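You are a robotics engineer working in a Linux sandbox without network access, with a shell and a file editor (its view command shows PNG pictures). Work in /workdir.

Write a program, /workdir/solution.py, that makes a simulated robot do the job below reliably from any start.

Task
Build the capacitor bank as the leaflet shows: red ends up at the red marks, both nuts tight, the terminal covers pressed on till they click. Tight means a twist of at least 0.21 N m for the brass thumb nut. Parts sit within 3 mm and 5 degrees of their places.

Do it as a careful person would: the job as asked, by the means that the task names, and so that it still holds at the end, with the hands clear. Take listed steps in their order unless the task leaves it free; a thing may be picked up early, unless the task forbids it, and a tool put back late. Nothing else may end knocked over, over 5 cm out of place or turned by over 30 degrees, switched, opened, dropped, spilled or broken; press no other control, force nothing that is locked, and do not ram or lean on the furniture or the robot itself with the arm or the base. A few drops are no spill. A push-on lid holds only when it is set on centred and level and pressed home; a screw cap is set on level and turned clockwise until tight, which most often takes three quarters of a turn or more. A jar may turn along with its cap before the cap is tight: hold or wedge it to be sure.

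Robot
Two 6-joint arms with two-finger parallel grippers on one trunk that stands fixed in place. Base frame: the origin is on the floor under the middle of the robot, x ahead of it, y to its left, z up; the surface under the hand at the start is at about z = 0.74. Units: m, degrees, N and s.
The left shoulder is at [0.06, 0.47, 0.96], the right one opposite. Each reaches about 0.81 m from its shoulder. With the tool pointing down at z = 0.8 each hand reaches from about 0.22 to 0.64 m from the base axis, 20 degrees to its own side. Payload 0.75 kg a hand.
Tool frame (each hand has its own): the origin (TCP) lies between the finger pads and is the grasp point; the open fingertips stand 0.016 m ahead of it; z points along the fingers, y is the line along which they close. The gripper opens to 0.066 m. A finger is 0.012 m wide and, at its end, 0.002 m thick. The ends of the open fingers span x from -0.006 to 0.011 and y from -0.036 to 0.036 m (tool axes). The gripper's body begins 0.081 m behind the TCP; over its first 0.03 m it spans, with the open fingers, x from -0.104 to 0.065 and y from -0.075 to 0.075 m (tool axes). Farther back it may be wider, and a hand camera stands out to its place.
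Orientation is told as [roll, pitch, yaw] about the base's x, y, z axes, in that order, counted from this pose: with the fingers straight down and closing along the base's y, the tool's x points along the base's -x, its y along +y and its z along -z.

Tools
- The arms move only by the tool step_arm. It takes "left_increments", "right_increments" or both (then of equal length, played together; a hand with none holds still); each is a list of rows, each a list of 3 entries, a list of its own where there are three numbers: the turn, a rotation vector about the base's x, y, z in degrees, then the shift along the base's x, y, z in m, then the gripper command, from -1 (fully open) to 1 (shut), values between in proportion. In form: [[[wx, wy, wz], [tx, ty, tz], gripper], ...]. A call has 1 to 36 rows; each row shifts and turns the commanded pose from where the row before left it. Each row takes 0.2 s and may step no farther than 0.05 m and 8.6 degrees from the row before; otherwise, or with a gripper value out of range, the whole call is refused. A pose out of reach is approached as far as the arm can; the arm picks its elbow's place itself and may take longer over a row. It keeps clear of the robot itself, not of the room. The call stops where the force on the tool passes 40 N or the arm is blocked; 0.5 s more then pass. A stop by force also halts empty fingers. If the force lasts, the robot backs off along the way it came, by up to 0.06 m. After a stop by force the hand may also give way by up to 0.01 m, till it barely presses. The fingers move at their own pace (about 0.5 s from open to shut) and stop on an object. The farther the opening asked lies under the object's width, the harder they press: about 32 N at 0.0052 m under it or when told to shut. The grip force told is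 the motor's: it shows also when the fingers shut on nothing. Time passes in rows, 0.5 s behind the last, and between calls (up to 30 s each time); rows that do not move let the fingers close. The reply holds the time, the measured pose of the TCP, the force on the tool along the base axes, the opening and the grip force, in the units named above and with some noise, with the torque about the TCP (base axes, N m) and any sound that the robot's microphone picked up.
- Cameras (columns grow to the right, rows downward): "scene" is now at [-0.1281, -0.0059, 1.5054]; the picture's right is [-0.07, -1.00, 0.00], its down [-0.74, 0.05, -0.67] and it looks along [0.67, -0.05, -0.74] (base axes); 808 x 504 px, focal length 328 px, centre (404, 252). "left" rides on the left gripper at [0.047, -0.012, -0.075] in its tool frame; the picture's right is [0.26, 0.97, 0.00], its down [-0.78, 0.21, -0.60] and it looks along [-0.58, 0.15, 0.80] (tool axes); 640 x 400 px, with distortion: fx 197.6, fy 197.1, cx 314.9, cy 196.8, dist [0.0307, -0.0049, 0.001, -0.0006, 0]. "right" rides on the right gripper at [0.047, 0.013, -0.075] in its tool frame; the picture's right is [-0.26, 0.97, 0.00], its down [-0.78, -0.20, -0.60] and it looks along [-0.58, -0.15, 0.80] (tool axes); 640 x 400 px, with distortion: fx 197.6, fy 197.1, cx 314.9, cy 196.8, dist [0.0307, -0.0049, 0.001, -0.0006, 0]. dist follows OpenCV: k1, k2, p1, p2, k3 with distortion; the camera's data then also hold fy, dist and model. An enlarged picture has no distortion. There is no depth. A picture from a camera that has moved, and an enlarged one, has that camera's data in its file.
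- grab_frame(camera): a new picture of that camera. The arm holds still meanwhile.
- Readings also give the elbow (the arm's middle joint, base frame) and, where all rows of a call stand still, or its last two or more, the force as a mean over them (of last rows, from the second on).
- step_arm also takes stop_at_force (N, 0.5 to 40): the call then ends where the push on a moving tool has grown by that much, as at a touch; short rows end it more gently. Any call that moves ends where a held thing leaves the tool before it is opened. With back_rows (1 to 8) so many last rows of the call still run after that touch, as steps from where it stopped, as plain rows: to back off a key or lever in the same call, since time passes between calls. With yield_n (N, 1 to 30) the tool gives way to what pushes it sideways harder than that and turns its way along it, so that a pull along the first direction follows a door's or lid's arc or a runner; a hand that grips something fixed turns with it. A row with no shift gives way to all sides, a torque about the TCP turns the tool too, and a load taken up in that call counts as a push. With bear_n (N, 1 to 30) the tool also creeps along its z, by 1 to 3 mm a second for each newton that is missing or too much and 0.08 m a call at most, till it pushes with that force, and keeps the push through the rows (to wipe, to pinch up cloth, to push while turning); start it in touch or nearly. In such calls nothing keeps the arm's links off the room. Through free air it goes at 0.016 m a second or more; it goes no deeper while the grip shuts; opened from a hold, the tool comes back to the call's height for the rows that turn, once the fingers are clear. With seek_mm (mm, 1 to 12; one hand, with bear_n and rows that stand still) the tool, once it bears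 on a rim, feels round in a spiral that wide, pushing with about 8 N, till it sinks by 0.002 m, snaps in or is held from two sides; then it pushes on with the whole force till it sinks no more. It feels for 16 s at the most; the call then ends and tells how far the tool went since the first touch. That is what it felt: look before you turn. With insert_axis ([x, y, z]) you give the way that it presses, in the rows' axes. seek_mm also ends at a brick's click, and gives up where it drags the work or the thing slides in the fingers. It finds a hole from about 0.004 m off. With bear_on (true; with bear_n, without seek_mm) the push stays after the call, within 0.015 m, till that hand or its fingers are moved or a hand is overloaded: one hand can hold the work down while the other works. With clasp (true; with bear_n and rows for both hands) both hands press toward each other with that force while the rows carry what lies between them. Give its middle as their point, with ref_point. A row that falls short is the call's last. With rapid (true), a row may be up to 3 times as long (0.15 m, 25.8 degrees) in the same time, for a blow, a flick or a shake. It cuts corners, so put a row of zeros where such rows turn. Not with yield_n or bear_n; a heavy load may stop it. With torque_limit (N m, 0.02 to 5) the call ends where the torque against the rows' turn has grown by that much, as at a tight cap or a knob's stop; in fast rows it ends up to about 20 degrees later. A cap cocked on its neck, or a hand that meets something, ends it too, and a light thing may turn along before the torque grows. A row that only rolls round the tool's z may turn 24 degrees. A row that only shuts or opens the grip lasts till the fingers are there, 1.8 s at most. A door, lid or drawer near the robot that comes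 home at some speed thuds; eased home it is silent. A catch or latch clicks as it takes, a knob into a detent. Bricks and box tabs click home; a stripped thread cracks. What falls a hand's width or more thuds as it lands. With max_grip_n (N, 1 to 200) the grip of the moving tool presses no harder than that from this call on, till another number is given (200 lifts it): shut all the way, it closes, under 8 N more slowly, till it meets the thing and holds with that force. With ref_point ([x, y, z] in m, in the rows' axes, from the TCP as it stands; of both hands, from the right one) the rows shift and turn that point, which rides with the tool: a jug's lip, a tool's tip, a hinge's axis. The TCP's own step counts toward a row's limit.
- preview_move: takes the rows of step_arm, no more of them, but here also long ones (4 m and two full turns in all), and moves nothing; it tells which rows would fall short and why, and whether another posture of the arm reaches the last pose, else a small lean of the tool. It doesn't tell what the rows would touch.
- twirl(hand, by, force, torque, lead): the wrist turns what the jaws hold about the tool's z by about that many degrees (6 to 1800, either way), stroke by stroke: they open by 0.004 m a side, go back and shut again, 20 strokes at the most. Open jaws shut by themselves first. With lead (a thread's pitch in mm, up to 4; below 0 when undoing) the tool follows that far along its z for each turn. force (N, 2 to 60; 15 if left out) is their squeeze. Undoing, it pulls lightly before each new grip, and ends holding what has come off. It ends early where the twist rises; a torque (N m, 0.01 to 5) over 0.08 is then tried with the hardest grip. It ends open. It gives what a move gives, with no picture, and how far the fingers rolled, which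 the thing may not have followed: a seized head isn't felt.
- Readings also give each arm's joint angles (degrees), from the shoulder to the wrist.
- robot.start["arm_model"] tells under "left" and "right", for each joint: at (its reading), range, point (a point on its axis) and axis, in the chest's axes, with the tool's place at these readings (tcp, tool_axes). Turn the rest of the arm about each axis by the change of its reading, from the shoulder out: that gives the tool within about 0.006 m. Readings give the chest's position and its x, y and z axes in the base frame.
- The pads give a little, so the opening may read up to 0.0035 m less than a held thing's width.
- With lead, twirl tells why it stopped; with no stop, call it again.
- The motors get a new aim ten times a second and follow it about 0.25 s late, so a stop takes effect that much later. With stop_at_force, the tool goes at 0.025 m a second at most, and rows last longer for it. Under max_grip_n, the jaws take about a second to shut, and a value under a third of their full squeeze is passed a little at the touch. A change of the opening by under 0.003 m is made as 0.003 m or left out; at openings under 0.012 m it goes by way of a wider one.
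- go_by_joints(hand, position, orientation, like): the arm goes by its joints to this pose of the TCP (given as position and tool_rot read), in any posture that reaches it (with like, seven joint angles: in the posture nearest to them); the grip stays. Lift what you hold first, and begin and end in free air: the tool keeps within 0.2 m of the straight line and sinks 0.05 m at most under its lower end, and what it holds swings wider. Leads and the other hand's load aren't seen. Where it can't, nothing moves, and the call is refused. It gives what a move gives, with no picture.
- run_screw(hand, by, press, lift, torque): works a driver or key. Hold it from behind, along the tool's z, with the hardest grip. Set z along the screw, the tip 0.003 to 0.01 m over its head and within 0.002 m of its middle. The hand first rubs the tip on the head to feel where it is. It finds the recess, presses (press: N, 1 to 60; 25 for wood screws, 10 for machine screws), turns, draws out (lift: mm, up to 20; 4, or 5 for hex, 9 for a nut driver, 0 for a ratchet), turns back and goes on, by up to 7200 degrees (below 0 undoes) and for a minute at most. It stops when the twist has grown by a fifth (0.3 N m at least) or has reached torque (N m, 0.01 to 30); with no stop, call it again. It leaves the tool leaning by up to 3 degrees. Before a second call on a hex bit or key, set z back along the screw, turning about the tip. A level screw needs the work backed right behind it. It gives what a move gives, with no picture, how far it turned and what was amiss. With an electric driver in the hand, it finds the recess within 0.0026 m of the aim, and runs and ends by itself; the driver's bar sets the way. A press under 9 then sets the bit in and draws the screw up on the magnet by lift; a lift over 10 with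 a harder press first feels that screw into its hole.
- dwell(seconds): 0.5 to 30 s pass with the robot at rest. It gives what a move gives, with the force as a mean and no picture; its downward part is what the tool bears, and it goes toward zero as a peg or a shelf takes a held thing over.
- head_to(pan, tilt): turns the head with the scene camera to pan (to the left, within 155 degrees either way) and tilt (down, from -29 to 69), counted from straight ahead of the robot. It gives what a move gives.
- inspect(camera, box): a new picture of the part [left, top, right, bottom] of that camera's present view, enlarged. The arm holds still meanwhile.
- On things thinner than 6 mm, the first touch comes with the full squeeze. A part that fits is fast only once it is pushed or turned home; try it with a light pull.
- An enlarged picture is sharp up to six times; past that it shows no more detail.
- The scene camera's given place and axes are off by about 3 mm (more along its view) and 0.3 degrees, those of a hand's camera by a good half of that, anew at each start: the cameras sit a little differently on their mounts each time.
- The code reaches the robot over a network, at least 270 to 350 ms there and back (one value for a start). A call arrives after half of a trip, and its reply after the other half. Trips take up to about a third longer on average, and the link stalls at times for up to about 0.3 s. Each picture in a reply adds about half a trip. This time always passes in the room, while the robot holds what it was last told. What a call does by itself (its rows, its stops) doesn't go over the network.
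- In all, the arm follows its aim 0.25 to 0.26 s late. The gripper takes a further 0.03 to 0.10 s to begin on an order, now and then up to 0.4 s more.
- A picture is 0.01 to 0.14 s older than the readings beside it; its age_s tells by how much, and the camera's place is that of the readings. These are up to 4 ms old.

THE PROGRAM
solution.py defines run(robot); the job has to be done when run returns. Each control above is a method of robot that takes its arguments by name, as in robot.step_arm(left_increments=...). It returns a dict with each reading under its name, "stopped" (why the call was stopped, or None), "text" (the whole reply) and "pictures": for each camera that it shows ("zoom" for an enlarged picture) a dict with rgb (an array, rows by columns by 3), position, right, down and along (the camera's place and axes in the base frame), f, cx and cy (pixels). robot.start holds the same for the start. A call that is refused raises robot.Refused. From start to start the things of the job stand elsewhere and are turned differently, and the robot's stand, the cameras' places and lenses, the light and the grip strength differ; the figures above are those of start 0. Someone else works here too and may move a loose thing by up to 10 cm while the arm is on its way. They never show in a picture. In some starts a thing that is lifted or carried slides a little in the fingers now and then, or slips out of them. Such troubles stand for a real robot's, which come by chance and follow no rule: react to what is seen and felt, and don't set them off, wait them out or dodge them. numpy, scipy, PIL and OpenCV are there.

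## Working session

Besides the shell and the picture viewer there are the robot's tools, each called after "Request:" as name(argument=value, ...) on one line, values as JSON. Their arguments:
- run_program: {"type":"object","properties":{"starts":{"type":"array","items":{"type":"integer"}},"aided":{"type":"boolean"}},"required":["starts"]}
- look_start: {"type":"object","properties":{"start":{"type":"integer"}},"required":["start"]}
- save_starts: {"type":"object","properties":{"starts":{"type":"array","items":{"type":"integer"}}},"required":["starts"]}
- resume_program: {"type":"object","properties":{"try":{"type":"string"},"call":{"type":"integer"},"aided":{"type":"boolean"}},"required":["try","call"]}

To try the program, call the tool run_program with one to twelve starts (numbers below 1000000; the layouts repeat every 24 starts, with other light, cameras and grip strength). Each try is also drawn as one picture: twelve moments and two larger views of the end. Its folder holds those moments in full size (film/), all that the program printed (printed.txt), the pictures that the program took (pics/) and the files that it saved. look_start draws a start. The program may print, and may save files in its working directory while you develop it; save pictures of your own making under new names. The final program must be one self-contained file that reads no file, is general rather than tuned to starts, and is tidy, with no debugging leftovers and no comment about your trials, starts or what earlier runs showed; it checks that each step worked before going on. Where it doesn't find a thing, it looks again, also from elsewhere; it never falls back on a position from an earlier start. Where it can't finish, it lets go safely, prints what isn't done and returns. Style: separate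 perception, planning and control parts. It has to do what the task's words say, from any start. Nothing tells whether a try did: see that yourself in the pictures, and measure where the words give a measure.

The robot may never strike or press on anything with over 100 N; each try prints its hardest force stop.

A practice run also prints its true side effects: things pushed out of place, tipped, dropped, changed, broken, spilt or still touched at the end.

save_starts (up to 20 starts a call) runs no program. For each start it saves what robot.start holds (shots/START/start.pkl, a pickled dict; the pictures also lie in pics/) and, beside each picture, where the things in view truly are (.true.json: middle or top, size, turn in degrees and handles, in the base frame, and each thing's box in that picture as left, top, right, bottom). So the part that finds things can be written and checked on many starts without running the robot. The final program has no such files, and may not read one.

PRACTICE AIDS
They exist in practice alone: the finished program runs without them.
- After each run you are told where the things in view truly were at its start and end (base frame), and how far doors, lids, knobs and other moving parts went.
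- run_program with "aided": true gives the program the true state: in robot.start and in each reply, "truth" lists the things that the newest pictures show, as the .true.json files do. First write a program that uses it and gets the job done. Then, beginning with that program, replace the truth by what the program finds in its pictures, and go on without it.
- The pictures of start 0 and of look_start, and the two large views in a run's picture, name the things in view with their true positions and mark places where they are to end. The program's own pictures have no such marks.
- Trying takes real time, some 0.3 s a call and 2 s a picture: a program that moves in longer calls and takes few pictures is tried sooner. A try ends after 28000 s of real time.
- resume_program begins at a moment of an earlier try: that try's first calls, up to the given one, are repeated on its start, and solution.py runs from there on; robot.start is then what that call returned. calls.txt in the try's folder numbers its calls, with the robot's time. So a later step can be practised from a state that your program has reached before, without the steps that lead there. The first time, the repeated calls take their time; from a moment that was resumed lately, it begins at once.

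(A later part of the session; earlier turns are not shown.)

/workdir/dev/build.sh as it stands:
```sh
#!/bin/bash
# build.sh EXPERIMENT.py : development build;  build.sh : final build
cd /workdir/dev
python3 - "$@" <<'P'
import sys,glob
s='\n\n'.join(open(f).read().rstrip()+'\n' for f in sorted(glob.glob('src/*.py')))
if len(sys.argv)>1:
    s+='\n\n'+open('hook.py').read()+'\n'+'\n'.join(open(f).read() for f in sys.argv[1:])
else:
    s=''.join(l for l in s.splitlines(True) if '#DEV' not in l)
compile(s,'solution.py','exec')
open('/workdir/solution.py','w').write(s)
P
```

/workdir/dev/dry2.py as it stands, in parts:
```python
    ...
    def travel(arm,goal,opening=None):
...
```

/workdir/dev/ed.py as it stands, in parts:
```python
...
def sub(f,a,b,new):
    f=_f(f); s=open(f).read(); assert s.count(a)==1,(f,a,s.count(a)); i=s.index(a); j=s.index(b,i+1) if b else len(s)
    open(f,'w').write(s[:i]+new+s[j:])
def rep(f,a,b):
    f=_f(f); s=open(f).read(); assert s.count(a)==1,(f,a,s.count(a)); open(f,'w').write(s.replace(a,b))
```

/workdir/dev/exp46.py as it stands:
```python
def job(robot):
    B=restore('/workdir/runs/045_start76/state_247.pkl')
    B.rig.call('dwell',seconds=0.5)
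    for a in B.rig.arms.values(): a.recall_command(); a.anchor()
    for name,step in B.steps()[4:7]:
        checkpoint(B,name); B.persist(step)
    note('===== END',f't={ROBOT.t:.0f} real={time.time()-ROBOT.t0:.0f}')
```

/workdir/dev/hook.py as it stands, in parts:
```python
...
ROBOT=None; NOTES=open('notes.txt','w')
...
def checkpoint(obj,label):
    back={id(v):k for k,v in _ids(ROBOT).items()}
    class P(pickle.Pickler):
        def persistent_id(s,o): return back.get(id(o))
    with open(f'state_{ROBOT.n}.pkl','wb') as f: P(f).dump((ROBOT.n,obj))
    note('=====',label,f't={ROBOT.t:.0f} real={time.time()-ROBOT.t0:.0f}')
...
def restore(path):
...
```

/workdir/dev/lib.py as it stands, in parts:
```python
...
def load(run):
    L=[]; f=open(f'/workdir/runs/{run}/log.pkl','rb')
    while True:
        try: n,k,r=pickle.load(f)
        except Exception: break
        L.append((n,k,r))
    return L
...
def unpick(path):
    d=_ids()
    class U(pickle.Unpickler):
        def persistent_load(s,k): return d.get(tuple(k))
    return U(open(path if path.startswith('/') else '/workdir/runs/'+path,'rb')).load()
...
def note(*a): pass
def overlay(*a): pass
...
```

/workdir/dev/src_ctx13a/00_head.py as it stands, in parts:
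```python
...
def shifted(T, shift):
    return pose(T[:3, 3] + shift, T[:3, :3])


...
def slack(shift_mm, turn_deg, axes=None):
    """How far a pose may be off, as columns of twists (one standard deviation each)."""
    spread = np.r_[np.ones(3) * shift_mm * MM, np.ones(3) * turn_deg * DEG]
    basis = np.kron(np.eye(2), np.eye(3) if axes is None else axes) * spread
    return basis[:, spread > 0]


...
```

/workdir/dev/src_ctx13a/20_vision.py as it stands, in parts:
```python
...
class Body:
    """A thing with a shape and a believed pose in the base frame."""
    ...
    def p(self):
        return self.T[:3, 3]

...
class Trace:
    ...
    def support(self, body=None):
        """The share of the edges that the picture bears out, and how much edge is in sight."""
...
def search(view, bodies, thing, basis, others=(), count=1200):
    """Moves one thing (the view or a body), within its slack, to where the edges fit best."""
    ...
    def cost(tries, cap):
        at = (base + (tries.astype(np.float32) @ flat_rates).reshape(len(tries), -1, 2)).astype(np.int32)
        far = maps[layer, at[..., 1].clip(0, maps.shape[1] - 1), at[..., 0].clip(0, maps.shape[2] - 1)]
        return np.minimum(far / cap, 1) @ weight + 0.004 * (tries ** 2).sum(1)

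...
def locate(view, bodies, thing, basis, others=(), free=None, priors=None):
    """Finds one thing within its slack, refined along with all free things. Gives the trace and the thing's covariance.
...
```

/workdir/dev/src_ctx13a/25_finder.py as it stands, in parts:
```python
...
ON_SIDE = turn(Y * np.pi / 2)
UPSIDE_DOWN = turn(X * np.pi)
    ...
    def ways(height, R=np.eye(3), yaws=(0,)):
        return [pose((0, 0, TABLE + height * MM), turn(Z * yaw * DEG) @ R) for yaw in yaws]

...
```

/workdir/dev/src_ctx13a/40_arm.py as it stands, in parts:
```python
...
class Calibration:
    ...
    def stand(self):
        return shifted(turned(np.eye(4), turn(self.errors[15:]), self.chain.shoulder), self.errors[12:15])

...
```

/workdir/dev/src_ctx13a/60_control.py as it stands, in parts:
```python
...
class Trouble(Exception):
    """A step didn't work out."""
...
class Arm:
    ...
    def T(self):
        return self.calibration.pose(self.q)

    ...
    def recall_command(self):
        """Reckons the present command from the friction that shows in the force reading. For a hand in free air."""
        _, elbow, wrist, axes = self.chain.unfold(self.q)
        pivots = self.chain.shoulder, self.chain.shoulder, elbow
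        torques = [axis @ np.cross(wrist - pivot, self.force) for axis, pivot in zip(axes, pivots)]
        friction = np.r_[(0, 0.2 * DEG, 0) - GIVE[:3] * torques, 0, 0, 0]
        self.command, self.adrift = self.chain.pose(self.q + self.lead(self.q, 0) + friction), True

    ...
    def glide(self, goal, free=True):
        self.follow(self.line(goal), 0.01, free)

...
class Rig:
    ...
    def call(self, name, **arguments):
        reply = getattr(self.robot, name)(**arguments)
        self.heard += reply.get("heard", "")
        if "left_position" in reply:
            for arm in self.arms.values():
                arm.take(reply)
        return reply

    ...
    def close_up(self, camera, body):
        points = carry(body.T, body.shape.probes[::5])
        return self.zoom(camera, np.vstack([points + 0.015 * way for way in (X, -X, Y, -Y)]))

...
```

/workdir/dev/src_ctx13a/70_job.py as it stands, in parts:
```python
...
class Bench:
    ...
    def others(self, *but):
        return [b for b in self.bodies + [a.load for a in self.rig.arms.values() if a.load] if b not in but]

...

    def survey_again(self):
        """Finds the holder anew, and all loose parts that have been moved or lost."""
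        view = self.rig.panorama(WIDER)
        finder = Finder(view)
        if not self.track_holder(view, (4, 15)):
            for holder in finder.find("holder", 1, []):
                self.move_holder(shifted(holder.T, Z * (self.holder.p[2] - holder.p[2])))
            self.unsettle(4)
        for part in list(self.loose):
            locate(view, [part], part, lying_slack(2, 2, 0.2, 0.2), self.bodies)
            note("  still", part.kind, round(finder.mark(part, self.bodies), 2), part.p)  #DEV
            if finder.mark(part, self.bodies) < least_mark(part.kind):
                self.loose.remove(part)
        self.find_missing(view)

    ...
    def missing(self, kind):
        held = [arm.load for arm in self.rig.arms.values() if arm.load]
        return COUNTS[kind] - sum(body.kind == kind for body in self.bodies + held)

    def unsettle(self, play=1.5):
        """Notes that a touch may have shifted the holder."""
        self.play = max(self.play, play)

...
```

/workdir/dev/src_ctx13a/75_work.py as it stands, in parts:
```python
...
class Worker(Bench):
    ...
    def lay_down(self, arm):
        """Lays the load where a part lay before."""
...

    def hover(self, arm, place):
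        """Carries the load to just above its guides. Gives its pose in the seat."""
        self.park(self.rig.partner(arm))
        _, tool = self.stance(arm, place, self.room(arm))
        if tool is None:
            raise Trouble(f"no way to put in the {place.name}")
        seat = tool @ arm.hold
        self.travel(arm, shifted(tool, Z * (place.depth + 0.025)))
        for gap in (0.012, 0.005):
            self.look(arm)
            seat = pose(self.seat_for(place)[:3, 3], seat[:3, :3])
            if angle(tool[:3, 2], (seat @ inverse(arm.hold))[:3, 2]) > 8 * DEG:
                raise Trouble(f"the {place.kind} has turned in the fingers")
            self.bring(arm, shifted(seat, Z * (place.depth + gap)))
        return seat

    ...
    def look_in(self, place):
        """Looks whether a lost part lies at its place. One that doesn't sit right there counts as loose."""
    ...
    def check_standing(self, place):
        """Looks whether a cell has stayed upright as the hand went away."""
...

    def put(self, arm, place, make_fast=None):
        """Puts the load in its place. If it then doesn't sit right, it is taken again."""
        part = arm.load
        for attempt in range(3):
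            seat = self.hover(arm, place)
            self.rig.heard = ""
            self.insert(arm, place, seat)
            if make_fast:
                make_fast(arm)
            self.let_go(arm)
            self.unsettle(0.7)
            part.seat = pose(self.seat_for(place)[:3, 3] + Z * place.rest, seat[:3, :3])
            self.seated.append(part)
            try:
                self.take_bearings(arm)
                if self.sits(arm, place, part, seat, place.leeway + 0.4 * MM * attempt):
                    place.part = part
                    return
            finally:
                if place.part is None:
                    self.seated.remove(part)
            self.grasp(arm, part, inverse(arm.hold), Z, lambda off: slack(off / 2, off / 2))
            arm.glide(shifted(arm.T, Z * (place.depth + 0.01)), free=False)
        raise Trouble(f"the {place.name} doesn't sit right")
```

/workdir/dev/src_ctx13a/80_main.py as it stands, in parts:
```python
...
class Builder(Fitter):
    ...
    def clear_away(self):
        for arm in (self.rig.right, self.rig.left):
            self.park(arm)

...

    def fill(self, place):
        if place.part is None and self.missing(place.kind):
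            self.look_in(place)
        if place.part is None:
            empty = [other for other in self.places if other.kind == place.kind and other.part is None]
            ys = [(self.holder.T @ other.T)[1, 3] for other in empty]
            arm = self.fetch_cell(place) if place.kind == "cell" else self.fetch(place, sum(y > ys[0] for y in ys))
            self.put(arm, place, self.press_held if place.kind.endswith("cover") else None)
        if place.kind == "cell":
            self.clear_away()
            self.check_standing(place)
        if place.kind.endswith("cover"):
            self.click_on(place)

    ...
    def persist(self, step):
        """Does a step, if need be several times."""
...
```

```bash
cat /tmp/bash_jobs.1000/04e43af1aa20/stdout /tmp/bash_jobs.1000/04e43af1aa20/stderr | tail -40; cat /tmp/bash_jobs.1000/04e43af1aa20/rc; ls /tmp/dry_a_*; ps aux | grep dry2 | head
```

```text
../runs/038_start8 ../runs/039_start8 ../runs/040_start28 ../runs/040_start32 ../runs/040_start36 ../runs/040_start38 ../runs/040_start39 ../runs/040_start40 ../runs/040_start44 ../runs/040_start47 ../runs/041_start40 ../runs/042_start41 ../runs/042_start42 ../runs/042_start43 ../runs/042_start46 ../runs/042_start49 ../runs/042_start50 ../runs/042_start51 ../runs/042_start53 ../runs/043_start41 ../runs/044_start69 ../runs/044_start72 ../runs/044_start76 ../runs/044_start78 ../runs/044_start79 ../runs/044_start81 ../runs/044_start82 ../runs/044_start83 ../runs/044_start85 ../runs/044_start87 ../runs/044_start89 ../runs/044_start92 ../runs/045_start76 2
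042_start41 cell 6 left cell start 19.7 goal 38.8 low 19.7 n 3 bend 50/100
042_start41 spacer right spacer start 18.6 goal 25.0 low 18.2 n 3 bend 48/74
042_start41 white terminal right white terminal start 19.9 goal 24.5 low 19.9 n 3 bend 51/109
042_start41 clamp bar right bar start 27.5 goal 25.0 low 25.0 n 3 bend 48/96
042_start42 spacer right spacer start 15.9 goal 25.0 low 15.6 n 3 bend 50/76
042_start42 clamp bar right bar start 27.6 goal 25.0 low 25.0 n 3 bend 51/99
042_start43 spacer right spacer start 16.2 goal 25.0 low 16.2 n 3 bend 51/78
042_start43 white terminal right None start 10.1 goal 16.5 low 10.1 n 3 bend 52/85
042_start43 clamp bar right bar start 27.6 goal 25.0 low 25.0 n 3 bend 50/98
042_start46 clamp bar right bar start 27.7 goal 25.0 low 25.0 n 3 bend 48/99
042_start49 spacer right spacer start 13.2 goal 25.0 low 13.2 n 3 bend 46/73
042_start49 white terminal right None start 10.0 goal 16.5 low 10.0 n 3 bend 52/72
042_start49 clamp bar right bar start 27.7 goal 25.0 low 25.0 n 3 bend 50/96
042_start50 spacer right spacer start 16.5 goal 25.0 low 16.1 n 3 bend 50/80
042_start50 clamp bar right bar start 27.6 goal 25.0 low 25.0 n 3 bend 51/101
042_start51 black cover right None start 15.5 goal 23.7 low 15.5 n 3 bend 52/126
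042_start53 cell 3 right cell start 30.0 goal 6.0 low 3.9 n 1 bend 73/73
042_start53 cell 5 right cell start 24.9 goal 6.0 low 4.3 n 3 bend 85/94
042_start53 cell 6 left cell start 19.9 goal 20.0 low 19.9 n 3 bend 44/97
045_start76 cell 2 left cell start 27.5 goal 6.0 low -0.0 n 3 bend 58/58
582 routes; time 2.1480026794053435 32.9837965965271 mean n 2.4828178694158076 top 0.962919864018911

real	10m51.971s
user	19m29.380s
sys	0m0.913s
0
/tmp/dry_a_042_start41.pkl
/tmp/dry_a_042_start42.pkl
/tmp/dry_a_042_start43.pkl
/tmp/dry_a_042_start46.pkl
/tmp/dry_a_042_start49.pkl
/tmp/dry_a_042_start50.pkl
/tmp/dry_a_042_start51.pkl
/tmp/dry_a_042_start53.pkl
/tmp/dry_a_045_start76.pkl
agent    17399  0.0  0.0   4320  2624 ?        S    22:08   0:00 grep dry2
```

```bash
cd /workdir/dev; python3 - <<'E'
import pickle,glob
for f in sorted(glob.glob('/tmp/dry_a_*.pkl')):
    R=pickle.load(open(f,'rb')); out=[]
    for k in range(1,7):
        rs=[(s,r) for n,s,r in R if n==f'cell {k}' and isinstance(r,dict) and r['load']=='cell']
        s,r=rs[-1]; out.append(f"{s[0]}{r['bend1']:.0f}/{r['c1']*1e3:.0f}/{r['t']:.0f}s")
    print(f[-11:-4],*out)
E
python3 - <<'E'
import re,glob
import numpy as np
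for f in sorted(glob.glob('/workdir/runs/0[34]*/notes.txt')):
    L=open(f).read().splitlines(); out=[]; name=''
    for i,l in enumerate(L):
        m=re.search(r'===== (.*) t=',l)
        if m and m[1]!='trouble': name=m[1]; done=False
        if name.startswith('cell') and ' aim ' in l and not done:
            done=True
            for j in range(i,0,-1):
                m=re.search(r'travel (\w+) \d \[(.*?)\] q \[(.*?)\]',L[j])
                if m: e=list(map(float,m[2].split())); out.append(f"{m[1][0]}{float(m[3].split()[2]):.0f}({e[1]:+.1f})"); break
    if len(out)>3: print(f.split('/')[3],*out)
E
```

```text
start41 r53/22/1s r62/6/8s r62/6/8s r69/6/21s r80/6/26s r88/6/18s
start42 r57/22/1s r58/6/3s r66/6/24s r72/6/16s r82/6/30s r90/6/22s
start43 r53/22/1s r62/6/6s r62/6/7s r69/6/15s r80/6/25s r88/6/17s
start46 r54/22/1s r55/6/1s r63/6/7s r70/6/22s r80/6/26s r88/6/18s
start49 r53/22/1s r62/6/6s r63/6/7s r69/6/20s r80/6/29s r88/6/17s
start50 r58/22/1s r59/6/5s r60/6/7s r73/6/16s r83/6/30s r91/6/18s
start51 r56/22/1s r57/6/3s r65/6/28s r71/6/15s r82/6/25s r90/6/21s
start53 r63/22/3s r65/6/33s r73/6/29s r85/6/25s r94/6/29s r102/6/16s
start76 r59/22/0s l58/6/3s r64/6/5s r72/6/3s r84/6/5s r94/6/5s
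034_start11 r56(-1.2) r63(-0.1) r70(+1.6) r81(+1.1) r90(+0.0) r95(+1.5)
034_start2 r57(-2.1) r55(-0.7) r60(-0.8) r72(+0.2) r84(-0.5) r90(+1.7)
034_start3 r56(-1.2) r57(-0.7) r58(-0.8) r72(+2.1) r82(+1.0) r90(+1.9)
034_start4 r51(-2.5) r60(+0.1) r62(+0.6) r71(-0.1) r82(+1.6) r93(-0.5)
034_start5 r55(-1.9) r64(-1.0) r73(+0.8) r85(-0.8) r94(-1.3) r103(+0.6)
034_start7 r54(-1.4) r55(-1.6) r63(-1.4) r70(-0.2) r81(+1.0) r88(+1.1)
035_start10 r58(-1.1) r57(+0.7) r66(-1.2) r71(-0.2) r82(+0.6) r90(+0.7)
035_start2 r58(-1.4) r58(-0.9) r59(+2.7) r73(+0.2) r83(+0.8) r91(+0.9)
035_start20 r52(-0.8) r53(-0.1) r55(-0.2) r63(+1.1) r71(-0.6) r81(-1.4)
035_start8 r56(-2.8) r53(-0.4) r65(-2.5) r71(-2.0) r81(+0.0) r90(-1.0)
035_start9 r55(+0.2) r54(-0.6) r65(-3.4) r69(-3.3) r81(+0.7) r89(+1.0)
037_start2 r59(-1.2) r58(+2.1) r59(-0.5) r73(+0.6) r83(+0.4) r90(+1.4)
037_start20 r51(-1.0) l53(+0.1) r61(+1.2) r61(+2.1) r73(+0.7) r85(-0.8)
037_start21 l83(-0.3) l70(+1.1) r58(+0.6) l59(+0.0) r64(+2.0) r73(-1.2)
037_start23 r53(+0.2) l60(+2.3) r66(-0.8) r73(-0.6) r85(+0.9) r95(-2.1)
037_start4 r58(-2.9) l59(-0.6) r61(+3.7) r59(+1.8) r68(+1.6) r81(-1.0)
037_start8 r54(-0.7) r53(+2.1) r63(-0.6) r69(-0.6) r80(+1.1)
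040_start28 r60(-2.9) l56(-3.4) r64(+0.1) r72(+0.1) r83(-1.2) r93(-1.0)
040_start32 r53(+0.5) r54(+0.3) r63(-0.4) r70(-0.2) r81(-0.5) r89(+0.4)
040_start36 r53(+0.0) r61(+0.7) r63(+3.2) r68(-1.7) r79(-1.0) r88(+0.9)
040_start38 r57(-1.5) r56(+0.7) r65(+1.5) r70(+2.1) r82(+1.7) r90(+2.1)
040_start39 r58(+0.5) l56(-0.6) r63(+2.3) r72(+0.0) r84(-0.8) r94(+1.6)
040_start40 r55(-1.2) r56(+0.0) r65(-2.4) r71(+0.9) r81(-1.1) r90(+0.0)
040_start44 r50(-0.2) l54(+2.3) r56(-1.2) r63(-0.1) r70(-0.4) r81(-1.3)
040_start47 r59(-1.5) l58(-0.7) r63(+1.4) r72(+0.0) r83(+0.4) r93(-0.5)
042_start41 r52(+2.1) r62(+0.5) r62(+0.2) r69(-1.7) r80(+0.8) r87(+1.2)
042_start42 r54(-0.3) r57(+1.8) r65(+0.8) r71(+0.1) r82(+1.0) r91(+0.6)
042_start43 r52(-0.5) r61(-1.6) r62(+2.7) r68(-0.4) r80(+0.3) r87(-1.1)
042_start46 r55(+1.5) r55(+0.5) r61(+1.0) r68(-2.6) r80(-1.0) r88(-0.4)
042_start49 r53(-0.7) r62(-0.3) r61(+2.7) r69(-1.4) r80(-1.2) r87(+0.5)
042_start50 r58(-1.1) r58(+1.6) r59(+2.2) r72(+1.8) r83(-0.3) r91(+1.3)
042_start51 r56(+0.6) r56(+1.3) r66(+0.4) r72(+0.7) r82(+0.7) r89(+1.9)
042_start53 r54(-0.7) r65(-1.7) r74(+0.7) r86(+0.1) r94(-2.2) r103(+1.2)
```

```bash
cd /workdir/dev; cat ed.py; ./build.sh; diff final_ctx12b.py ../solution.py; cat src/25_finder.py; cat hook.py full.py
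```

```text
import glob
def _f(f): return glob.glob(f'/workdir/dev/src/{f}*.py')[0]
def sub(f,a,b,new):
    f=_f(f); s=open(f).read(); assert s.count(a)==1,(f,a,s.count(a)); i=s.index(a); j=s.index(b,i+1) if b else len(s)
    open(f,'w').write(s[:i]+new+s[j:])
def rep(f,a,b):
    f=_f(f); s=open(f).read(); assert s.count(a)==1,(f,a,s.count(a)); open(f,'w').write(s.replace(a,b))
799a800,801
>     if b.kind == "holder" and b.shape.distance(carry(inverse(b.T) @ a.T, a.shape.probes)).min() < -5 * MM:
>         return True
1050c1052,1055
<     """Postures from start to goal that keep the bodies movers(q) clear. The lowest way that does, or None."""
---
>     """Postures from start to goal that keep the bodies movers(q) clear. The lowest way that does, or None.
> 
>     A soft arm dips as it swings, so close to things it rather sets out and arrives straight up and down.
>     """
1074a1080,1082
>     def cost(lifts):
>         return sum(lift or float(gap < 0.035) for lift, gap in zip(lifts, tight))
> 
1076c1084
<     for lifts in sorted(itertools.product((0, 0.03, 0.06, 0.1, 0.15, 0.21), repeat=2), key=sum):
---
>     for lifts in sorted(itertools.product((0, 0.03, 0.06, 0.1, 0.15, 0.21), repeat=2), key=cost):
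1732a1741,1743
>     def over_holder(self, part):
>         return self.holder.shape.distance(carry(inverse(self.holder.T), part.p) * (1, 1, 0)) < 0.01
> 
2117c2128,2129
<             return [plan_cell(placer, helper, self.room(without=cell), cell, goal)]
---
>             cost, *plan = plan_cell(placer, helper, self.room(without=cell), cell, goal)
>             return [(cost - 1000 * self.over_holder(cell), *plan)]   # a cell that has fallen there is in the way
2302a2315,2324
>     def check_standing(self, place):
>         """Looks whether a cell has stayed upright as the hand went away."""
>         view, cell = self.rig.close_up("scene", self.holder), Body(place.part.shape, place.part.T)
>         trace, _ = locate(view, [cell], cell, slack(1.5, 1), self.others(place.part))
>         share, in_sight = trace.support()
>         if share < 0.35 and in_sight > 60:
>             self.seated.remove(place.part)
>             place.part = None
>             raise Trouble(f"{place.name} has fallen over")
> 
2544a2567,2569
>         if place.kind == "cell":
>             self.clear_away()
>             self.check_standing(place)
2555c2580
<         if arm.load and self.holder.shape.distance(carry(inverse(self.holder.T), arm.load.p) * (1, 1, 0)) < 0.01:
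---
>         if arm.load and self.over_holder(arm.load):
# ======================================================================================
# Perception: finding the parts on the table
# ======================================================================================

TABLE = 0.74
BENCH = np.array([[0.20, -0.66], [0.78, 0.40]])   # the corners of the stretch of table that is searched first
WIDER = BENCH + [(0, -0.02), (0.12, 0.1)]         # and of that searched for a part that has been moved or lost
COUNTS = {"holder": 1, "bar": 1, "spacer": 1, "cell": 6, "link": 5, "red terminal": 1, "white terminal": 1, "nut": 2,
          "red cover": 1, "black cover": 1}
LONG = ("spacer", "bar")
PLATES = ("link",) + LONG
ON_SIDE = turn(Y * np.pi / 2)
UPSIDE_DOWN = turn(X * np.pi)


def rest_poses(kind, fallen=False):
    """The ways in which a part may lie over the base's origin: as it was laid out, or after a fall."""
    def ways(height, R=np.eye(3), yaws=(0,)):
        return [pose((0, 0, TABLE + height * MM), turn(Z * yaw * DEG) @ R) for yaw in yaws]

    if kind == "holder":
        return ways(14, yaws=[a + b for a in (0, 180) for b in range(-6, 7, 3)])
    if kind in LONG and fallen:
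        return [T for height in (20, -SHAPES[kind].bounds[0][2] / MM) for T in ways(height, yaws=range(-90, 90, 3))]
    if kind in LONG:
        return ways(20, yaws=range(-9, 10, 3))
    if kind == "cell":
        standing = [] if fallen else ways(52) + ways(52, UPSIDE_DOWN)
        return standing + ways(37 if fallen else 23, ON_SIDE, range(0, 360, 18))
    if kind == "link":
        return ways(2.5 if fallen else 16.5, yaws=range(0, 180, 12))
    if not fallen:
        return ways(0)
    if kind == "nut":
        return ways(13, UPSIDE_DOWN) + ways(13.5, ON_SIDE, range(0, 360, 30))
    if kind.endswith("cover"):
        return ways(20.8, UPSIDE_DOWN) + ways(10, ON_SIDE, range(0, 360, 30))
    return ways(13, turn(Y * 108 * DEG), range(0, 360, 24))


def settled(body):
    """The pose that a body takes when it is let go: laid on the nearest of its ways to rest."""
    rest = max(rest_poses(body.kind) + rest_poses(body.kind, True),
               key=lambda T: T[:3, 2] @ body.axis - 5 * abs(T[2, 3] - body.p[2]))
    level = unit(body.axis * (1, 1, 0)) * size(rest[:2, 2]) + Z * rest[2, 2]
    return pose((*body.p[:2], rest[2, 3]), swing(body.axis, level) @ body.T[:3, :3])


def lying_slack(shift_mm, yaw_deg, height_mm=1.0, tilt_deg=0.3):
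    """The slack of a thing that lies on something level."""
    return slack((shift_mm, shift_mm, height_mm), (tilt_deg, tilt_deg, yaw_deg))


def stitch(wide, tiles):
    """Joins enlarged pictures, given by their boxes, into one, with the brightness of the wide picture."""
    boxes = np.array(list(tiles))
    zoom = round(next(iter(tiles.values()))["f"] / wide["f"])
    left, top = boxes[:, :2].min(0)
    rgb = np.zeros((*(boxes[:, 2:].max(0) - (left, top))[::-1] * zoom, 3), np.float32)
    for (x0, y0, x1, y1), tile in tiles.items():
        model = wide["rgb"][y0:y1, x0:x1]
        small = cv2.resize(tile["rgb"], model.shape[1::-1], interpolation=cv2.INTER_AREA)
        fair = np.maximum(model, small).max(2) < 245
        gain = (model[fair].sum(0) + 1.0) / (small[fair].sum(0) + 1.0)
        rgb[(y0 - top) * zoom:(y1 - top) * zoom, (x0 - left) * zoom:(x1 - left) * zoom] = tile["rgb"] * gain
    return dict(wide, rgb=rgb, f=wide["f"] * zoom, cx=(wide["cx"] - left) * zoom, cy=(wide["cy"] - top) * zoom)


def white_of(view):
    """The colour in which a camera sees the pale table."""
    spots = np.stack(np.meshgrid(*np.linspace(*BENCH, 60).T, [TABLE]), -1).reshape(-1, 3)
    pixels = view.project(spots)
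    colours = view.sample(pixels[view.inside(pixels)][None])[0]
    colours = colours[(colours.max(1) < 0.98) & (colours.min(1) > 0.55 * colours.max(1))]
    white = np.median(colours[colours.sum(1) >= np.median(colours.sum(1))], 0) if len(colours) > 30 else np.ones(3)
    return white / white.max()


def overlap(a, b):
    """Whether two bodies take up the same room."""
    if b.kind == "holder" and b.shape.distance(carry(inverse(b.T) @ a.T, a.shape.probes)).min() < -5 * MM:
        return True
    return size(a.p - b.p) < 18 * MM or any(one.shape.distance(carry(inverse(one.T), other.p + 3 * MM * Z)) < 0
                                            for one, other in ((a, b), (b, a)))


def least_mark(kind):
    """The share of its edges that must show for a part to count as found."""
    return 0.7 if kind == "link" else 0.55


def corners_over(area, height):
    """The corners of the space over an area of the table."""
    return np.array(list(itertools.product(*area.T, (TABLE, TABLE + height))))


def level_grid(half, step):
    steps = np.arange(-half, half + step / 2, step)
    return np.stack(np.meshgrid(steps, steps, [0]), -1).reshape(-1, 3)


class Finder:
    """Searches a view for parts, by the distance of their edges from those in the picture."""

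    PATCH, STEP, SHRINK = 0.15, 0.005, 2

    def __init__(self, view):
        self.view = view
        self.maps = edge_distances(view, ((0, 0), view.rgb.shape[1::-1]), np.arange(56), self.SHRINK)

    def misfit(self, points, keys, offsets, reach):
        """How far the edge points, at each offset, lie from like edges in the picture: 0 to 1 at reach."""
        view = self.view
        local = carry(inverse(view.camera), points).astype(np.float32) \
            + (offsets @ view.camera[:3, :3]).astype(np.float32)[:, None]
        columns, rows = (((local[..., k] / local[..., 2] * view.focal[k] + view.centre[k] + 0.5) / self.SHRINK)
                         .astype(np.int32).clip(0, self.maps.shape[2 - k] - 1) for k in (0, 1))
        return np.minimum(self.maps[keys, rows, columns] / (reach * view.focal[0] / local[0, 0, 2]), 1).mean(1)

    def guesses(self, kind, rests, area, screens):
        """Poses that a kind of part may have within an area, the likeliest first."""
        dice, coarse, fine = np.random.default_rng(0), [], []
        offsets = level_grid(self.PATCH / 2, self.STEP)
        for x, y in itertools.product(*(np.arange(a, b, self.PATCH) + self.PATCH / 2 for a, b in area.T)):
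            spots = offsets + (x, y, rests[0][2, 3] + 0.012)
            taken = self.view.hidden(spots, screens) | (spots[:, :2] > area[1]).any(1) \
                | ~self.view.inside(self.view.project(spots))
            for rest in rests:
                body = Body(SHAPES[kind], shifted(rest, (x, y, 0)))
                trace = Trace(self.view, [body])
                if len(trace.rows) < 12 or taken.all():
                    continue
                trace.keep(dice.choice(len(trace.rows), 64, p=trace.weight / trace.weight.sum()))
                cost = self.misfit(trace.points, trace.keys, offsets, 1.4 * self.STEP) + taken
                for _ in range(6):
                    best = np.argmin(cost)
                    coarse.append((cost[best], shifted(body.T, offsets[best]), trace.points - body.p, trace.keys))
                    cost[np.abs(offsets - offsets[best]).max(1) < 0.015] = 1
        offsets = level_grid(self.STEP, self.STEP / 4)
        for _, T, spokes, keys in sorted(coarse, key=lambda item: item[0])[:400]:
            yaws = [turn(Z * k * min(0.002 / np.abs(spokes).max(), 0.06)) for k in range(-3, 4)]
            cost = np.array([self.misfit(T[:3, 3] + spokes @ R.T, keys, offsets, 0.5 * self.STEP) for R in yaws])
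            yaw, best = np.unravel_index(np.argmin(cost), cost.shape)
            fine.append((cost.min(), shifted(turned(T, yaws[yaw], T[:3, 3]), offsets[best])))
        return [T for _, T in sorted(fine, key=lambda item: item[0])]

    def mark(self, body, others):
        """How well the picture bears a body out; a half-hidden one counts for less."""
        share, in_sight = Trace(self.view, [body], others).support()
        core = carry(body.T, (body.shape.probes[::3] + body.shape.probes.mean(0)) / 2)
        shown = min(in_sight / (Trace(self.view, [body]).weight.sum() + 1e-6),
                    1.2 - self.view.hidden(core, [other for other in others if other is not body]).mean())
        return share * np.interp(shown, (0, 0.4, 1), (0, 0.8, 1))

    def find(self, kind, count, known, area=BENCH, fallen=False):
        """Up to count parts of a kind, other than the known bodies."""
        long = kind in LONG + ("holder",)
        beyond_doubt = {"cell": 0.68, "link": 0.8}.get(kind, 0.88 if long else 0.75)
        tried, pool, sure = [], [], []
        for T in self.guesses(kind, rest_poses(kind, fallen), area, [b for b in known if not len(b.shape.edges)]):
            body = Body(SHAPES[kind], T, kind)
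            if sum(size(T[:3, 3] - p) < 0.015 for p in tried) > 2 or any(overlap(body, b) for b in known + sure):
                continue
            tried.append(body.p)
            locate(self.view, [body], body, lying_slack(3, 1.5 if long else 8), known + sure)
            if not any(overlap(body, b) for b in known):
                pool.append(body)
                if self.mark(body, known + sure) > beyond_doubt and not any(overlap(body, b) for b in sure):
                    sure.append(body)
            if len(sure) == count or len(tried) > 12 + 6 * count:
                break
        found = []
        while pool and len(found) < count:
            marks = [self.mark(body, known + found) for body in pool]
            note(kind, np.sort(marks)[::-1][:3], len(tried), pool[np.argmax(marks)].p)  #DEV
            if max(marks) < least_mark(kind):
                break
            found.append(pool[np.argmax(marks)])
            pool = [body for body in pool if not overlap(body, found[-1])]
        return found
# ---------------- development harness (never in the final program) ----------------
import pickle, time, traceback, sys, base64, zlib
np.set_printoptions(precision=2,suppress=True,linewidth=200)
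class Logged:
    def __init__(s,robot):
        s.robot=robot; s.start=robot.start; s.Refused=robot.Refused; s.n=0; s.f=open('log.pkl','wb'); s.t0=time.time(); s.t=0
        pickle.dump(('start',{},robot.start),s.f)
    def __getattr__(s,name):
        if name.startswith('__'): raise AttributeError(name)
        def call(**k):
            s.n+=1
            w=time.time(); r=getattr(s.robot,name)(**k); s.t=r.get('t',s.t)
            rr=dict(r,real=time.time()-w)
            if rr.get('pictures'): rr['pictures']={c:{**p,'rgb':cv2.imencode('.jpg',p['rgb'],[1,97,cv2.IMWRITE_JPEG_SAMPLING_FACTOR,cv2.IMWRITE_JPEG_SAMPLING_FACTOR_444])[1]} for c,p in rr['pictures'].items()}
            pickle.dump((name,k,rr),s.f); s.f.flush()
            extra=[l for l in r.get('text','').split('\n') if not l.startswith(('left_','right_','chest','head pan','t:','taken','left joints','right joints','stops so far')) and l.strip()] if name not in('grab_frame','inspect') else []
            if extra or r.get('stopped'): note('  !',name,r.get('stopped'),extra)
            return r
        return call
ROBOT=None; NOTES=open('notes.txt','w')
def note(*a):
    print(f'[{ROBOT.n if ROBOT else 0}]',*a,file=NOTES,flush=True)
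def tw(t): return np.round(np.r_[t[:3]*1e3,t[3:]/DEG],1)
def overlay(tr,name,crop=False):
    v=tr.view; im=(255*np.clip(v.rgb,0,1)[:,:,::-1]**0.8).astype(np.uint8).copy()
    if len(tr.rows):
        off,sure=tr.match(2.5)
        for p,n,a,s in zip(tr.pixels,tr.normal,off,sure):
            c=(0,255,0) if s>0.2 and abs(a)<1.2 else (255,0,255); t=n[::-1]*(1,-1)*1.5
            cv2.line(im,tuple(np.round((p-t)*8).astype(int).tolist()),tuple(np.round((p+t)*8).astype(int).tolist()),c,1,cv2.LINE_AA,3)
    cv2.imwrite(f'o{ROBOT.n:04d}_{name}.jpg',im)

RESUME=None
def _ids(robot):
    d={('shape',k):v for k,v in SHAPES.items()}; d.update({('f',k):v for k,v in FINGERS.items()})
    d.update({('g',k):v for k,v in globals().items() if isinstance(v,(type,Shape)) and k[0].isupper()}); d['robot',0]=robot
    return d
def checkpoint(obj,label):
    back={id(v):k for k,v in _ids(ROBOT).items()}
    class P(pickle.Pickler):
        def persistent_id(s,o): return back.get(id(o))
    with open(f'state_{ROBOT.n}.pkl','wb') as f: P(f).dump((ROBOT.n,obj))
    note('=====',label,f't={ROBOT.t:.0f} real={time.time()-ROBOT.t0:.0f}')
def case(name,view,*args):
    back={id(v):k for k,v in _ids(ROBOT).items()}
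    class P(pickle.Pickler):
        def persistent_id(s,o): return back.get(id(o))
    rgb=view.rgb; view.rgb=cv2.imencode('.jpg',np.clip(rgb*200,0,255).round().astype(np.uint8),[1,98,cv2.IMWRITE_JPEG_SAMPLING_FACTOR,cv2.IMWRITE_JPEG_SAMPLING_FACTOR_444])[1]
    with open(f'c{ROBOT.n:04d}_{name}.pkl','wb') as f: P(f).dump((view,)+args)
    view.rgb=rgb
def restore(path):
    d=_ids(ROBOT)
    class U(pickle.Unpickler):
        def persistent_load(s,k): return d[tuple(k)]
    ROBOT.n,obj=U(open(path,'rb')).load()
    obj.rig.left.aside=1; obj.rig.right.aside=-1; obj.missed=getattr(obj,'missed',None); obj.first=obj.number
    for p in obj.places: p.twists=getattr(p,'twists',[]); p.leeway=0.0
    return obj

def renew(B):
    old=B.places; B.places=leaflet()
    for a,b in zip(old,B.places): b.part=a.part
def run(robot):
    global ROBOT; ROBOT=robot=Logged(robot)
    try: job(robot)
    except Exception: note(traceback.format_exc())
def job(robot):
    B=Builder(robot); B.build(); note('===== END',f't={ROBOT.t:.0f} real={time.time()-ROBOT.t0:.0f}')
```

```bash
cd /workdir/dev; cat > /tmp/e1.py <<'E'
from ed import *
rep('45','''    """Postures from start to goal that keep the bodies movers(q) clear. The lowest way that does, or None.

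    A soft arm dips as it swings, so close to things it rather sets out and arrives straight up and down.
    """
''','''    """Postures from start to goal that keep the bodies movers(q) clear. The lowest way that does, or None."""
''')
rep('45','''    def cost(lifts):
        return sum(lift or float(gap < 0.035) for lift, gap in zip(lifts, tight))

''','')
rep('45','key=cost','key=sum')
rep('25','''        standing = [] if fallen else ways(52) + ways(52, UPSIDE_DOWN)
        return standing + ways(37 if fallen else 23, ON_SIDE, range(0, 360, 18))
''','''        held = ways(42, ON_SIDE, (90, 270)) if fallen else ways(52) + ways(52, UPSIDE_DOWN)   # by cradles or the rack
        return held + ways(37 if fallen else 23, ON_SIDE, range(0, 360, 18))
''')
sub('75','    def check_standing(self, place):','    def put(self','')
rep('75','''        seat = tool @ arm.hold
        self.travel(arm, shifted(tool, Z * (place.depth + 0.025)))
''','''        seat = tool @ arm.hold
        self.come_over(arm, shifted(tool, Z * (place.depth + 0.025)))
''')
rep('75','''    def hover(self, arm, place):
''','''    def come_over(self, arm, goal):
        """Carries the load to a pose over the holder. A cell keeps a little away from those that already stand."""
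        row = self.holder.T[:3, 1] * (arm.load.kind == "cell")
        goal = shifted(goal, -0.006 * row)
        if row @ (arm.chain.shoulder - goal[:3, 3]) > 0:   # from their side, it has to clear them and come down plumb
            self.travel(arm, shifted(goal, Z * 0.055))
            arm.glide(goal)
        else:
            self.travel(arm, goal)

    def hover(self, arm, place):
''')
rep('70','''    def survey_again(self):
''','''    def strike_toppled(self, view):
        """Strikes off the cells that the scene camera no longer shows in their seats. Tells whether there are any."""
        toppled = []
        for cell in self.seated if all(part.kind != "spacer" for part in self.seated) else ():
            if cell.kind == "cell":
                probe = Body(cell.shape, cell.T)
                trace, _ = locate(view, [probe], probe, slack(1.5, 1), self.others(cell))
                share, in_sight = trace.support()
                note("  standing", round(share, 2), round(in_sight)); overlay(trace, f"standing{self.seated.index(cell)}")  #DEV
                toppled += [cell] * bool(share < 0.4 and in_sight > 60)
        self.seated = [part for part in self.seated if part not in toppled]
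        return bool(toppled)

    def survey_again(self):
''')
rep('70','''            self.unsettle(4)
        for part in list(self.loose):
''','''            self.unsettle(4)
        self.strike_toppled(view)
        for part in list(self.loose):
''')
rep('80','''    def fill(self, place):
        if place.part is None and self.missing(place.kind):
            self.look_in(place)
''','''    def refill(self, place):
        """Fills a place anew whose cell has fallen over."""
        place.part, arm = None, self.rig.laden
        if self.missing("cell"):
            self.look_in(place)
        if place.part is None:
            if self.missing("cell"):
                raise Trouble(f"{place.name} has fallen over")
            if arm and (arm.load.kind != "cell" or any(map(self.over_holder, self.loose))):
                self.lay_down(arm)
            self.fill(place)

    def fill(self, place):
        for earlier in self.places[:self.places.index(place)]:
            if earlier.kind == "cell" and earlier.part not in self.seated:
                self.refill(earlier)
        if place.kind == "spacer" and not self.rig.laden:
            self.clear_away()
            if self.strike_toppled(self.rig.close_up("scene", self.holder)):
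                raise Trouble("a cell has fallen over")
        if place.part is None and self.missing(place.kind):
            self.look_in(place)
''')
rep('80','''        if place.kind == "cell":
            self.clear_away()
            self.check_standing(place)
''','')
E
PYTHONPATH=. python3 /tmp/e1.py
cat > exp47.py <<'E'
def job(robot):
    B=restore('/workdir/runs/046_start76/state_266.pkl')
    B.rig.call('dwell',seconds=0.5)
    for a in B.rig.arms.values(): a.recall_command(); a.adrift=True
    first=[True]
    def step():
        if first: first.pop(); raise Trouble('resumed')
        B.fill(B.places[4])
    checkpoint(B,'cell 2'); B.persist(step)
    note('===== END',f't={ROBOT.t:.0f} real={time.time()-ROBOT.t0:.0f}')
E
./build.sh exp47.py; sed -n 228,237p ../runs/046_start76/calls.txt; python3 - <<'E'
exec(open('/workdir/dev/lib.py').read())
n,B=unpick('046_start76/state_266.pkl'); print(n,B.rig.left.load, [p.name for p in B.places[:6]],[p.part is not None for p in B.places[:6]])
E
```

```text
228 437.8 s step_arm
229 439.4 s step_arm
230 441.9 s step_arm
231 442.2 s inspect
232 450.2 s step_arm
233 450.6 s grab_frame
234 451.4 s inspect
235 452.0 s inspect
236 456.6 s step_arm
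237 458.3 s step_arm
266 <__main__.Body object at 0x7f6fc31f4ad0> ['bottom link 1', 'bottom link 2', 'bottom link 3', 'cell 1', 'cell 2', 'cell 3'] [True, True, True, True, False, False]
```

Request:
resume_program(try="046_start76", call=235)

```text
start 76: the program ran to its end; ended at 626 s after 84 calls; force stops 0; side effects: none; picture: runs/047_start76/film.png
truly, at the start (base frame, m): capacitor cell middle [0.582, 0.287, 0.763], turned -148.0 degrees; capacitor cell middle [0.41, 0.279, 0.792], turned 73.0 degrees; capacitor cell middle [0.609, 0.186, 0.763], turned 116.0 degrees; capacitor cell middle [0.333, 0.204, 0.792], turned 101.0 degrees; capacitor cell middle [0.284, 0.084, 0.763], turned -78.0 degrees; capacitor cell middle [0.486, 0.278, 0.792], turned 129.0 degrees; link bar middle [0.319, -0.023, 0.756], turned -5.0 degrees; link bar middle [0.313, -0.075, 0.756], turned -8.0 degrees; link bar middle [0.307, -0.126, 0.756], turned -6.0 degrees; link bar middle [0.301, -0.178, 0.756], turned -4.0 degrees; link bar middle [0.295, -0.23, 0.756], turned -7.0 degrees; cell spacer middle [0.509, -0.086, 0.759], turned -91.0 degrees; clamp bar middle [0.586, -0.088, 0.761], turned -91.0 degrees; red terminal middle [0.4, -0.329, 0.756], turned -34.0 degrees; white terminal middle [0.534, -0.335, 0.756], turned 95.0 degrees; red terminal cover middle [0.356, -0.385, 0.751], turned -162.0 degrees
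truly, at the end (base frame, m): capacitor cell middle [0.582, 0.287, 0.763], turned -148.0 degrees; capacitor cell middle [0.409, 0.279, 0.792], turned 73.0 degrees; capacitor cell middle [0.609, 0.186, 0.763], turned 116.0 degrees; capacitor cell middle [0.421, 0.052, 0.799], turned 49.0 degrees; capacitor cell middle [0.284, 0.084, 0.763], turned -78.0 degrees; capacitor cell middle [0.421, -0.001, 0.799], turned -118.0 degrees; link bar middle [0.421, 0.025, 0.756], turned 90.0 degrees; link bar middle [0.313, -0.075, 0.756], turned -8.0 degrees; link bar middle [0.422, -0.079, 0.756], turned 90.0 degrees; link bar middle [0.301, -0.178, 0.756], turned -4.0 degrees; link bar middle [0.421, -0.183, 0.756], turned 90.0 degrees; cell spacer middle [0.509, -0.086, 0.759], turned -91.0 degrees; clamp bar middle [0.586, -0.088, 0.761], turned -91.0 degrees; red terminal middle [0.4, -0.329, 0.756], turned -34.0 degrees; white terminal middle [0.534, -0.335, 0.756], turned 95.0 degrees; red terminal cover middle [0.356, -0.385, 0.751], turned -162.0 degrees
```

```bash
cd /workdir/dev; cut -c1-170 ../runs/047_start76/notes.txt | grep -v -E "  down|  line|  sink|still" | head -90; ./build.sh exp46.py
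```

```text
[267] ===== cell 2 t=454 real=2
[267] TROUBLE resumed
[267] ===== trouble t=454 real=2
[271] travel right 1 [ 0.7  1.5 -1.   0.1  0.3 -0.1] q [-37.54 -26.28 111.95   3.71  95.44 -37.77]
[273] travel left 1 [-1.2 -0.2  2.   0.4 -0.2 -0.3] q [  7.97 -32.99 116.11   3.07  98.82  11.64]
[281]   tracked 4 [  0.94 358.87] [ 0.1  0.1  0.   0.  -0.  -0. ] [426.12 -80.17 754.02]
[281]   standing 0.79 143
[282] travel left 2 [ 0.6  1.  -6.3  1.  -0.   0.2] q [ -52.14   35.7   105.61 -126.4    59.05  -41.89]
[283] travel right 2 [ 0.3 -0.5  0.2 -0.3 -0.6 -0.2] q [ 18.94  24.09 139.41 113.21  84.79  13.19]
[284] sight left cell 0.31 368 [-0.6  4.3 -1.4 -7.4 -0.   2.2] sd [0.  0.1 0.1 0.1 0.6 0.1]
[285] sight left cell 0.49 341 [  1.    3.8   4.5 -16.6   0.2   5.3] sd [0.  0.1 0.1 0.1 0.6 0.2]
[287] sight right cell 0.96 380 [-1.2  2.2  0.1 -0.4 -0.1 -0.2] sd [0. 0. 0. 0. 0. 0.]
[289] sight right cell 0.95 390 [-0.2 -0.2 -0.6  0.  -0.  -0. ] sd [0. 0. 0. 0. 0. 0.]
[293] grasp cell 45.1 [ 0.1 -1.7  0. ] [-0.5  0.3 -0.4 -0.2  0.2 -1. ]
[294] passed [  1.9   8.3   3.  -16.1   0.4   4.2] [-0.5  0.9 -8.7  1.1  0.   0.1] [-1.5  2.5  0.1] [ 0.6 -1.5  0. ]
[296] sight right cell 0.93 377 [-0.6  0.3 -0.2  0.   0.   0. ] sd [0.  0.  0.  0.1 0.6 0.2]
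[297] travel left 2 [ 0.   2.2 -1.  -0.3  0.3  0.2] q [  9.23 -32.35 116.29   2.51  98.59  12.4 ]
[298] travel right 1 [-0.4  0.6  0.2 -0.1 -0.   0.2] q [54.41 27.79 97.58 53.56 29.19 14.93]
[299] travel left 1 [ 1.3  1.3  0.4  0.  -0.   0.2] q [-41.26  11.96 122.8  -77.71  39.05 -62.55]
[300] sight right cell 0.92 376 [ 0.   0.   0.   0.  -0.1 -0. ] sd [0.  0.  0.  0.  0.4 0.5]
[302] sight left cell 0.97 156 [1.  0.9 0.6 0.1 0.2 0.2] sd [0.  0.1 0.1 0.1 0.  0. ]
[304] sight left cell 0.95 136 [-0.2  0.  -0.7  0.   0.   0. ] sd [0.  0.1 0.3 0.1 0.  0. ]
[308]   again [-0.6 -0.2  0.5  1.  -0.2  0.2]
[309] grasp cell 45.1 [-5.4  3.7  0.5] [-0.2 -0.1  0.3  1.3 -0.2  0.2]
[310] passed [ 1.   2.8  1.3  1.5 -0.2  0.7] [ 0.3  2.7 -0.1 -0.  -0.2  0.2] [ 0.  -1.   1.7] [-4.1  2.8  0.2]
[312] sight left cell 0.93 282 [ 0.5  0.8 -0.2 -0.4 -0.  -0. ] sd [0.  0.  0.1 0.  0.4 0.5]
[313] travel right 1 [-1.2  2.5  0.6  0.4 -0.6  0.5] q [-38.33 -27.02 112.19   4.48  95.38 -39.12]
[314] travel left 3 [-1.8  2.5 -5.7  0.6  0.5  0.4] q [-73.49  37.75  82.09  42.6   35.19 -15.78]
[315] travel right 1 [ 0.2  0.6  1.4  0.1 -0.5  0.1] q [ 23.62  16.14 122.66  77.91  61.31 113.17]
[316] sight left cell 0.86 284 [-0. -0.  0.  0.  0.  0.] sd [0.  0.  0.  0.  0.5 0.2]
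[318] sight right cell 0.93 370 [-0.1 -0.4 -0.6  0.1 -0.  -0.1] sd [0. 0. 0. 0. 0. 0.]
[320] sight right cell 0.91 359 [ 0.  -0.2 -0.4  0.  -0.  -0. ] sd [0. 0. 0. 0. 0. 0.]
[324] grasp cell 45.1 [-7.7 -4.6  4. ] [-0.3 -1.2 -0.3  1.1 -0.  -0.5]
[325] passed [ -3.4   1.2 -10.6   1.8   0.8  -0.3] [-3.   3.1 -9.7  0.8  0.7  0.4] [ 1.  -1.4  2.4] [-4.  -2.8  2.4]
[327] sight right cell 0.93 370 [-0.5  0.9 -0.7 -0.3 -0.1 -0.2] sd [0.  0.  0.  0.  0.5 0.3]
[328] travel left 1 [ 0.9 -1.8 -0.1  0.1 -0.4 -0. ] q [  7.67 -32.85 116.41   2.79  98.14  11.07]
[330] travel right 2 [-2.3 -0.9 -3.1 -0.2  0.8 -0.2] q [ 50.05  43.31  62.75   5.53  61.32 -11.11]
[331] bearings right 0.98 142 [ 0.6  0.   0.   0.   0.1 -0.1] sd [0.6 0.5 0.3 0.2 0.3 0.1]
[332] sight right cell 0.91 377 [ 0.   0.1 -0.1  0.   0.   0. ] sd [0.  0.  0.  0.  0.  0.6]
[334] bearings right 0.93 155 [0.3 0.2 0.1 0.  0.1 0.1] sd [0.5 0.4 0.3 0.2 0.3 0.1]
[335] sight right cell 0.91 377 [-0. -0.  0.  0. -0. -0.] sd [0.  0.  0.  0.  0.  0.6]
[336] aim [0. 0. 0.]
[342]   tracked 1.7 [  0.95 420.51] [-0.1 -0.1  0.   0.   0.   0. ] [426.04 -80.23 754.02]
[343] bearings right 0.92 185 [-0.1 -0.2  0.1  0.1  0.1  0.1] sd [0.4 0.3 0.2 0.2 0.3 0.1]
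[344] sight right cell 0.88 364 [ 0.  -0.  -0.  -0.1 -0.   0. ] sd [0.  0.  0.  0.  0.  0.6]
[344] held at [ 0.9 -0.  -0.1  0.4  1.  -0.1] landing [0.16 1.75 0.  ]
[348]   tracked 1.7 [  0.95 427.27] [ 0. -0.  0.  0. -0.  0.] [426.11 -80.25 754.02]
[349] bearings right 0.87 425 [ 0.5 -0.4 -0.4  0.   0.1  0. ] sd [0.6 0.4 0.2 0.2 0.3 0.1]
[350] sight right cell 0.87 389 [ 0.   0.1 -0.3 -0.2 -0.1  0.3] sd [0.  0.  0.1 0.  0.  1.5]
[350] seated at [ 0.29  0.59 -0.25] 0.2
[350] ===== END t=624 real=212
```

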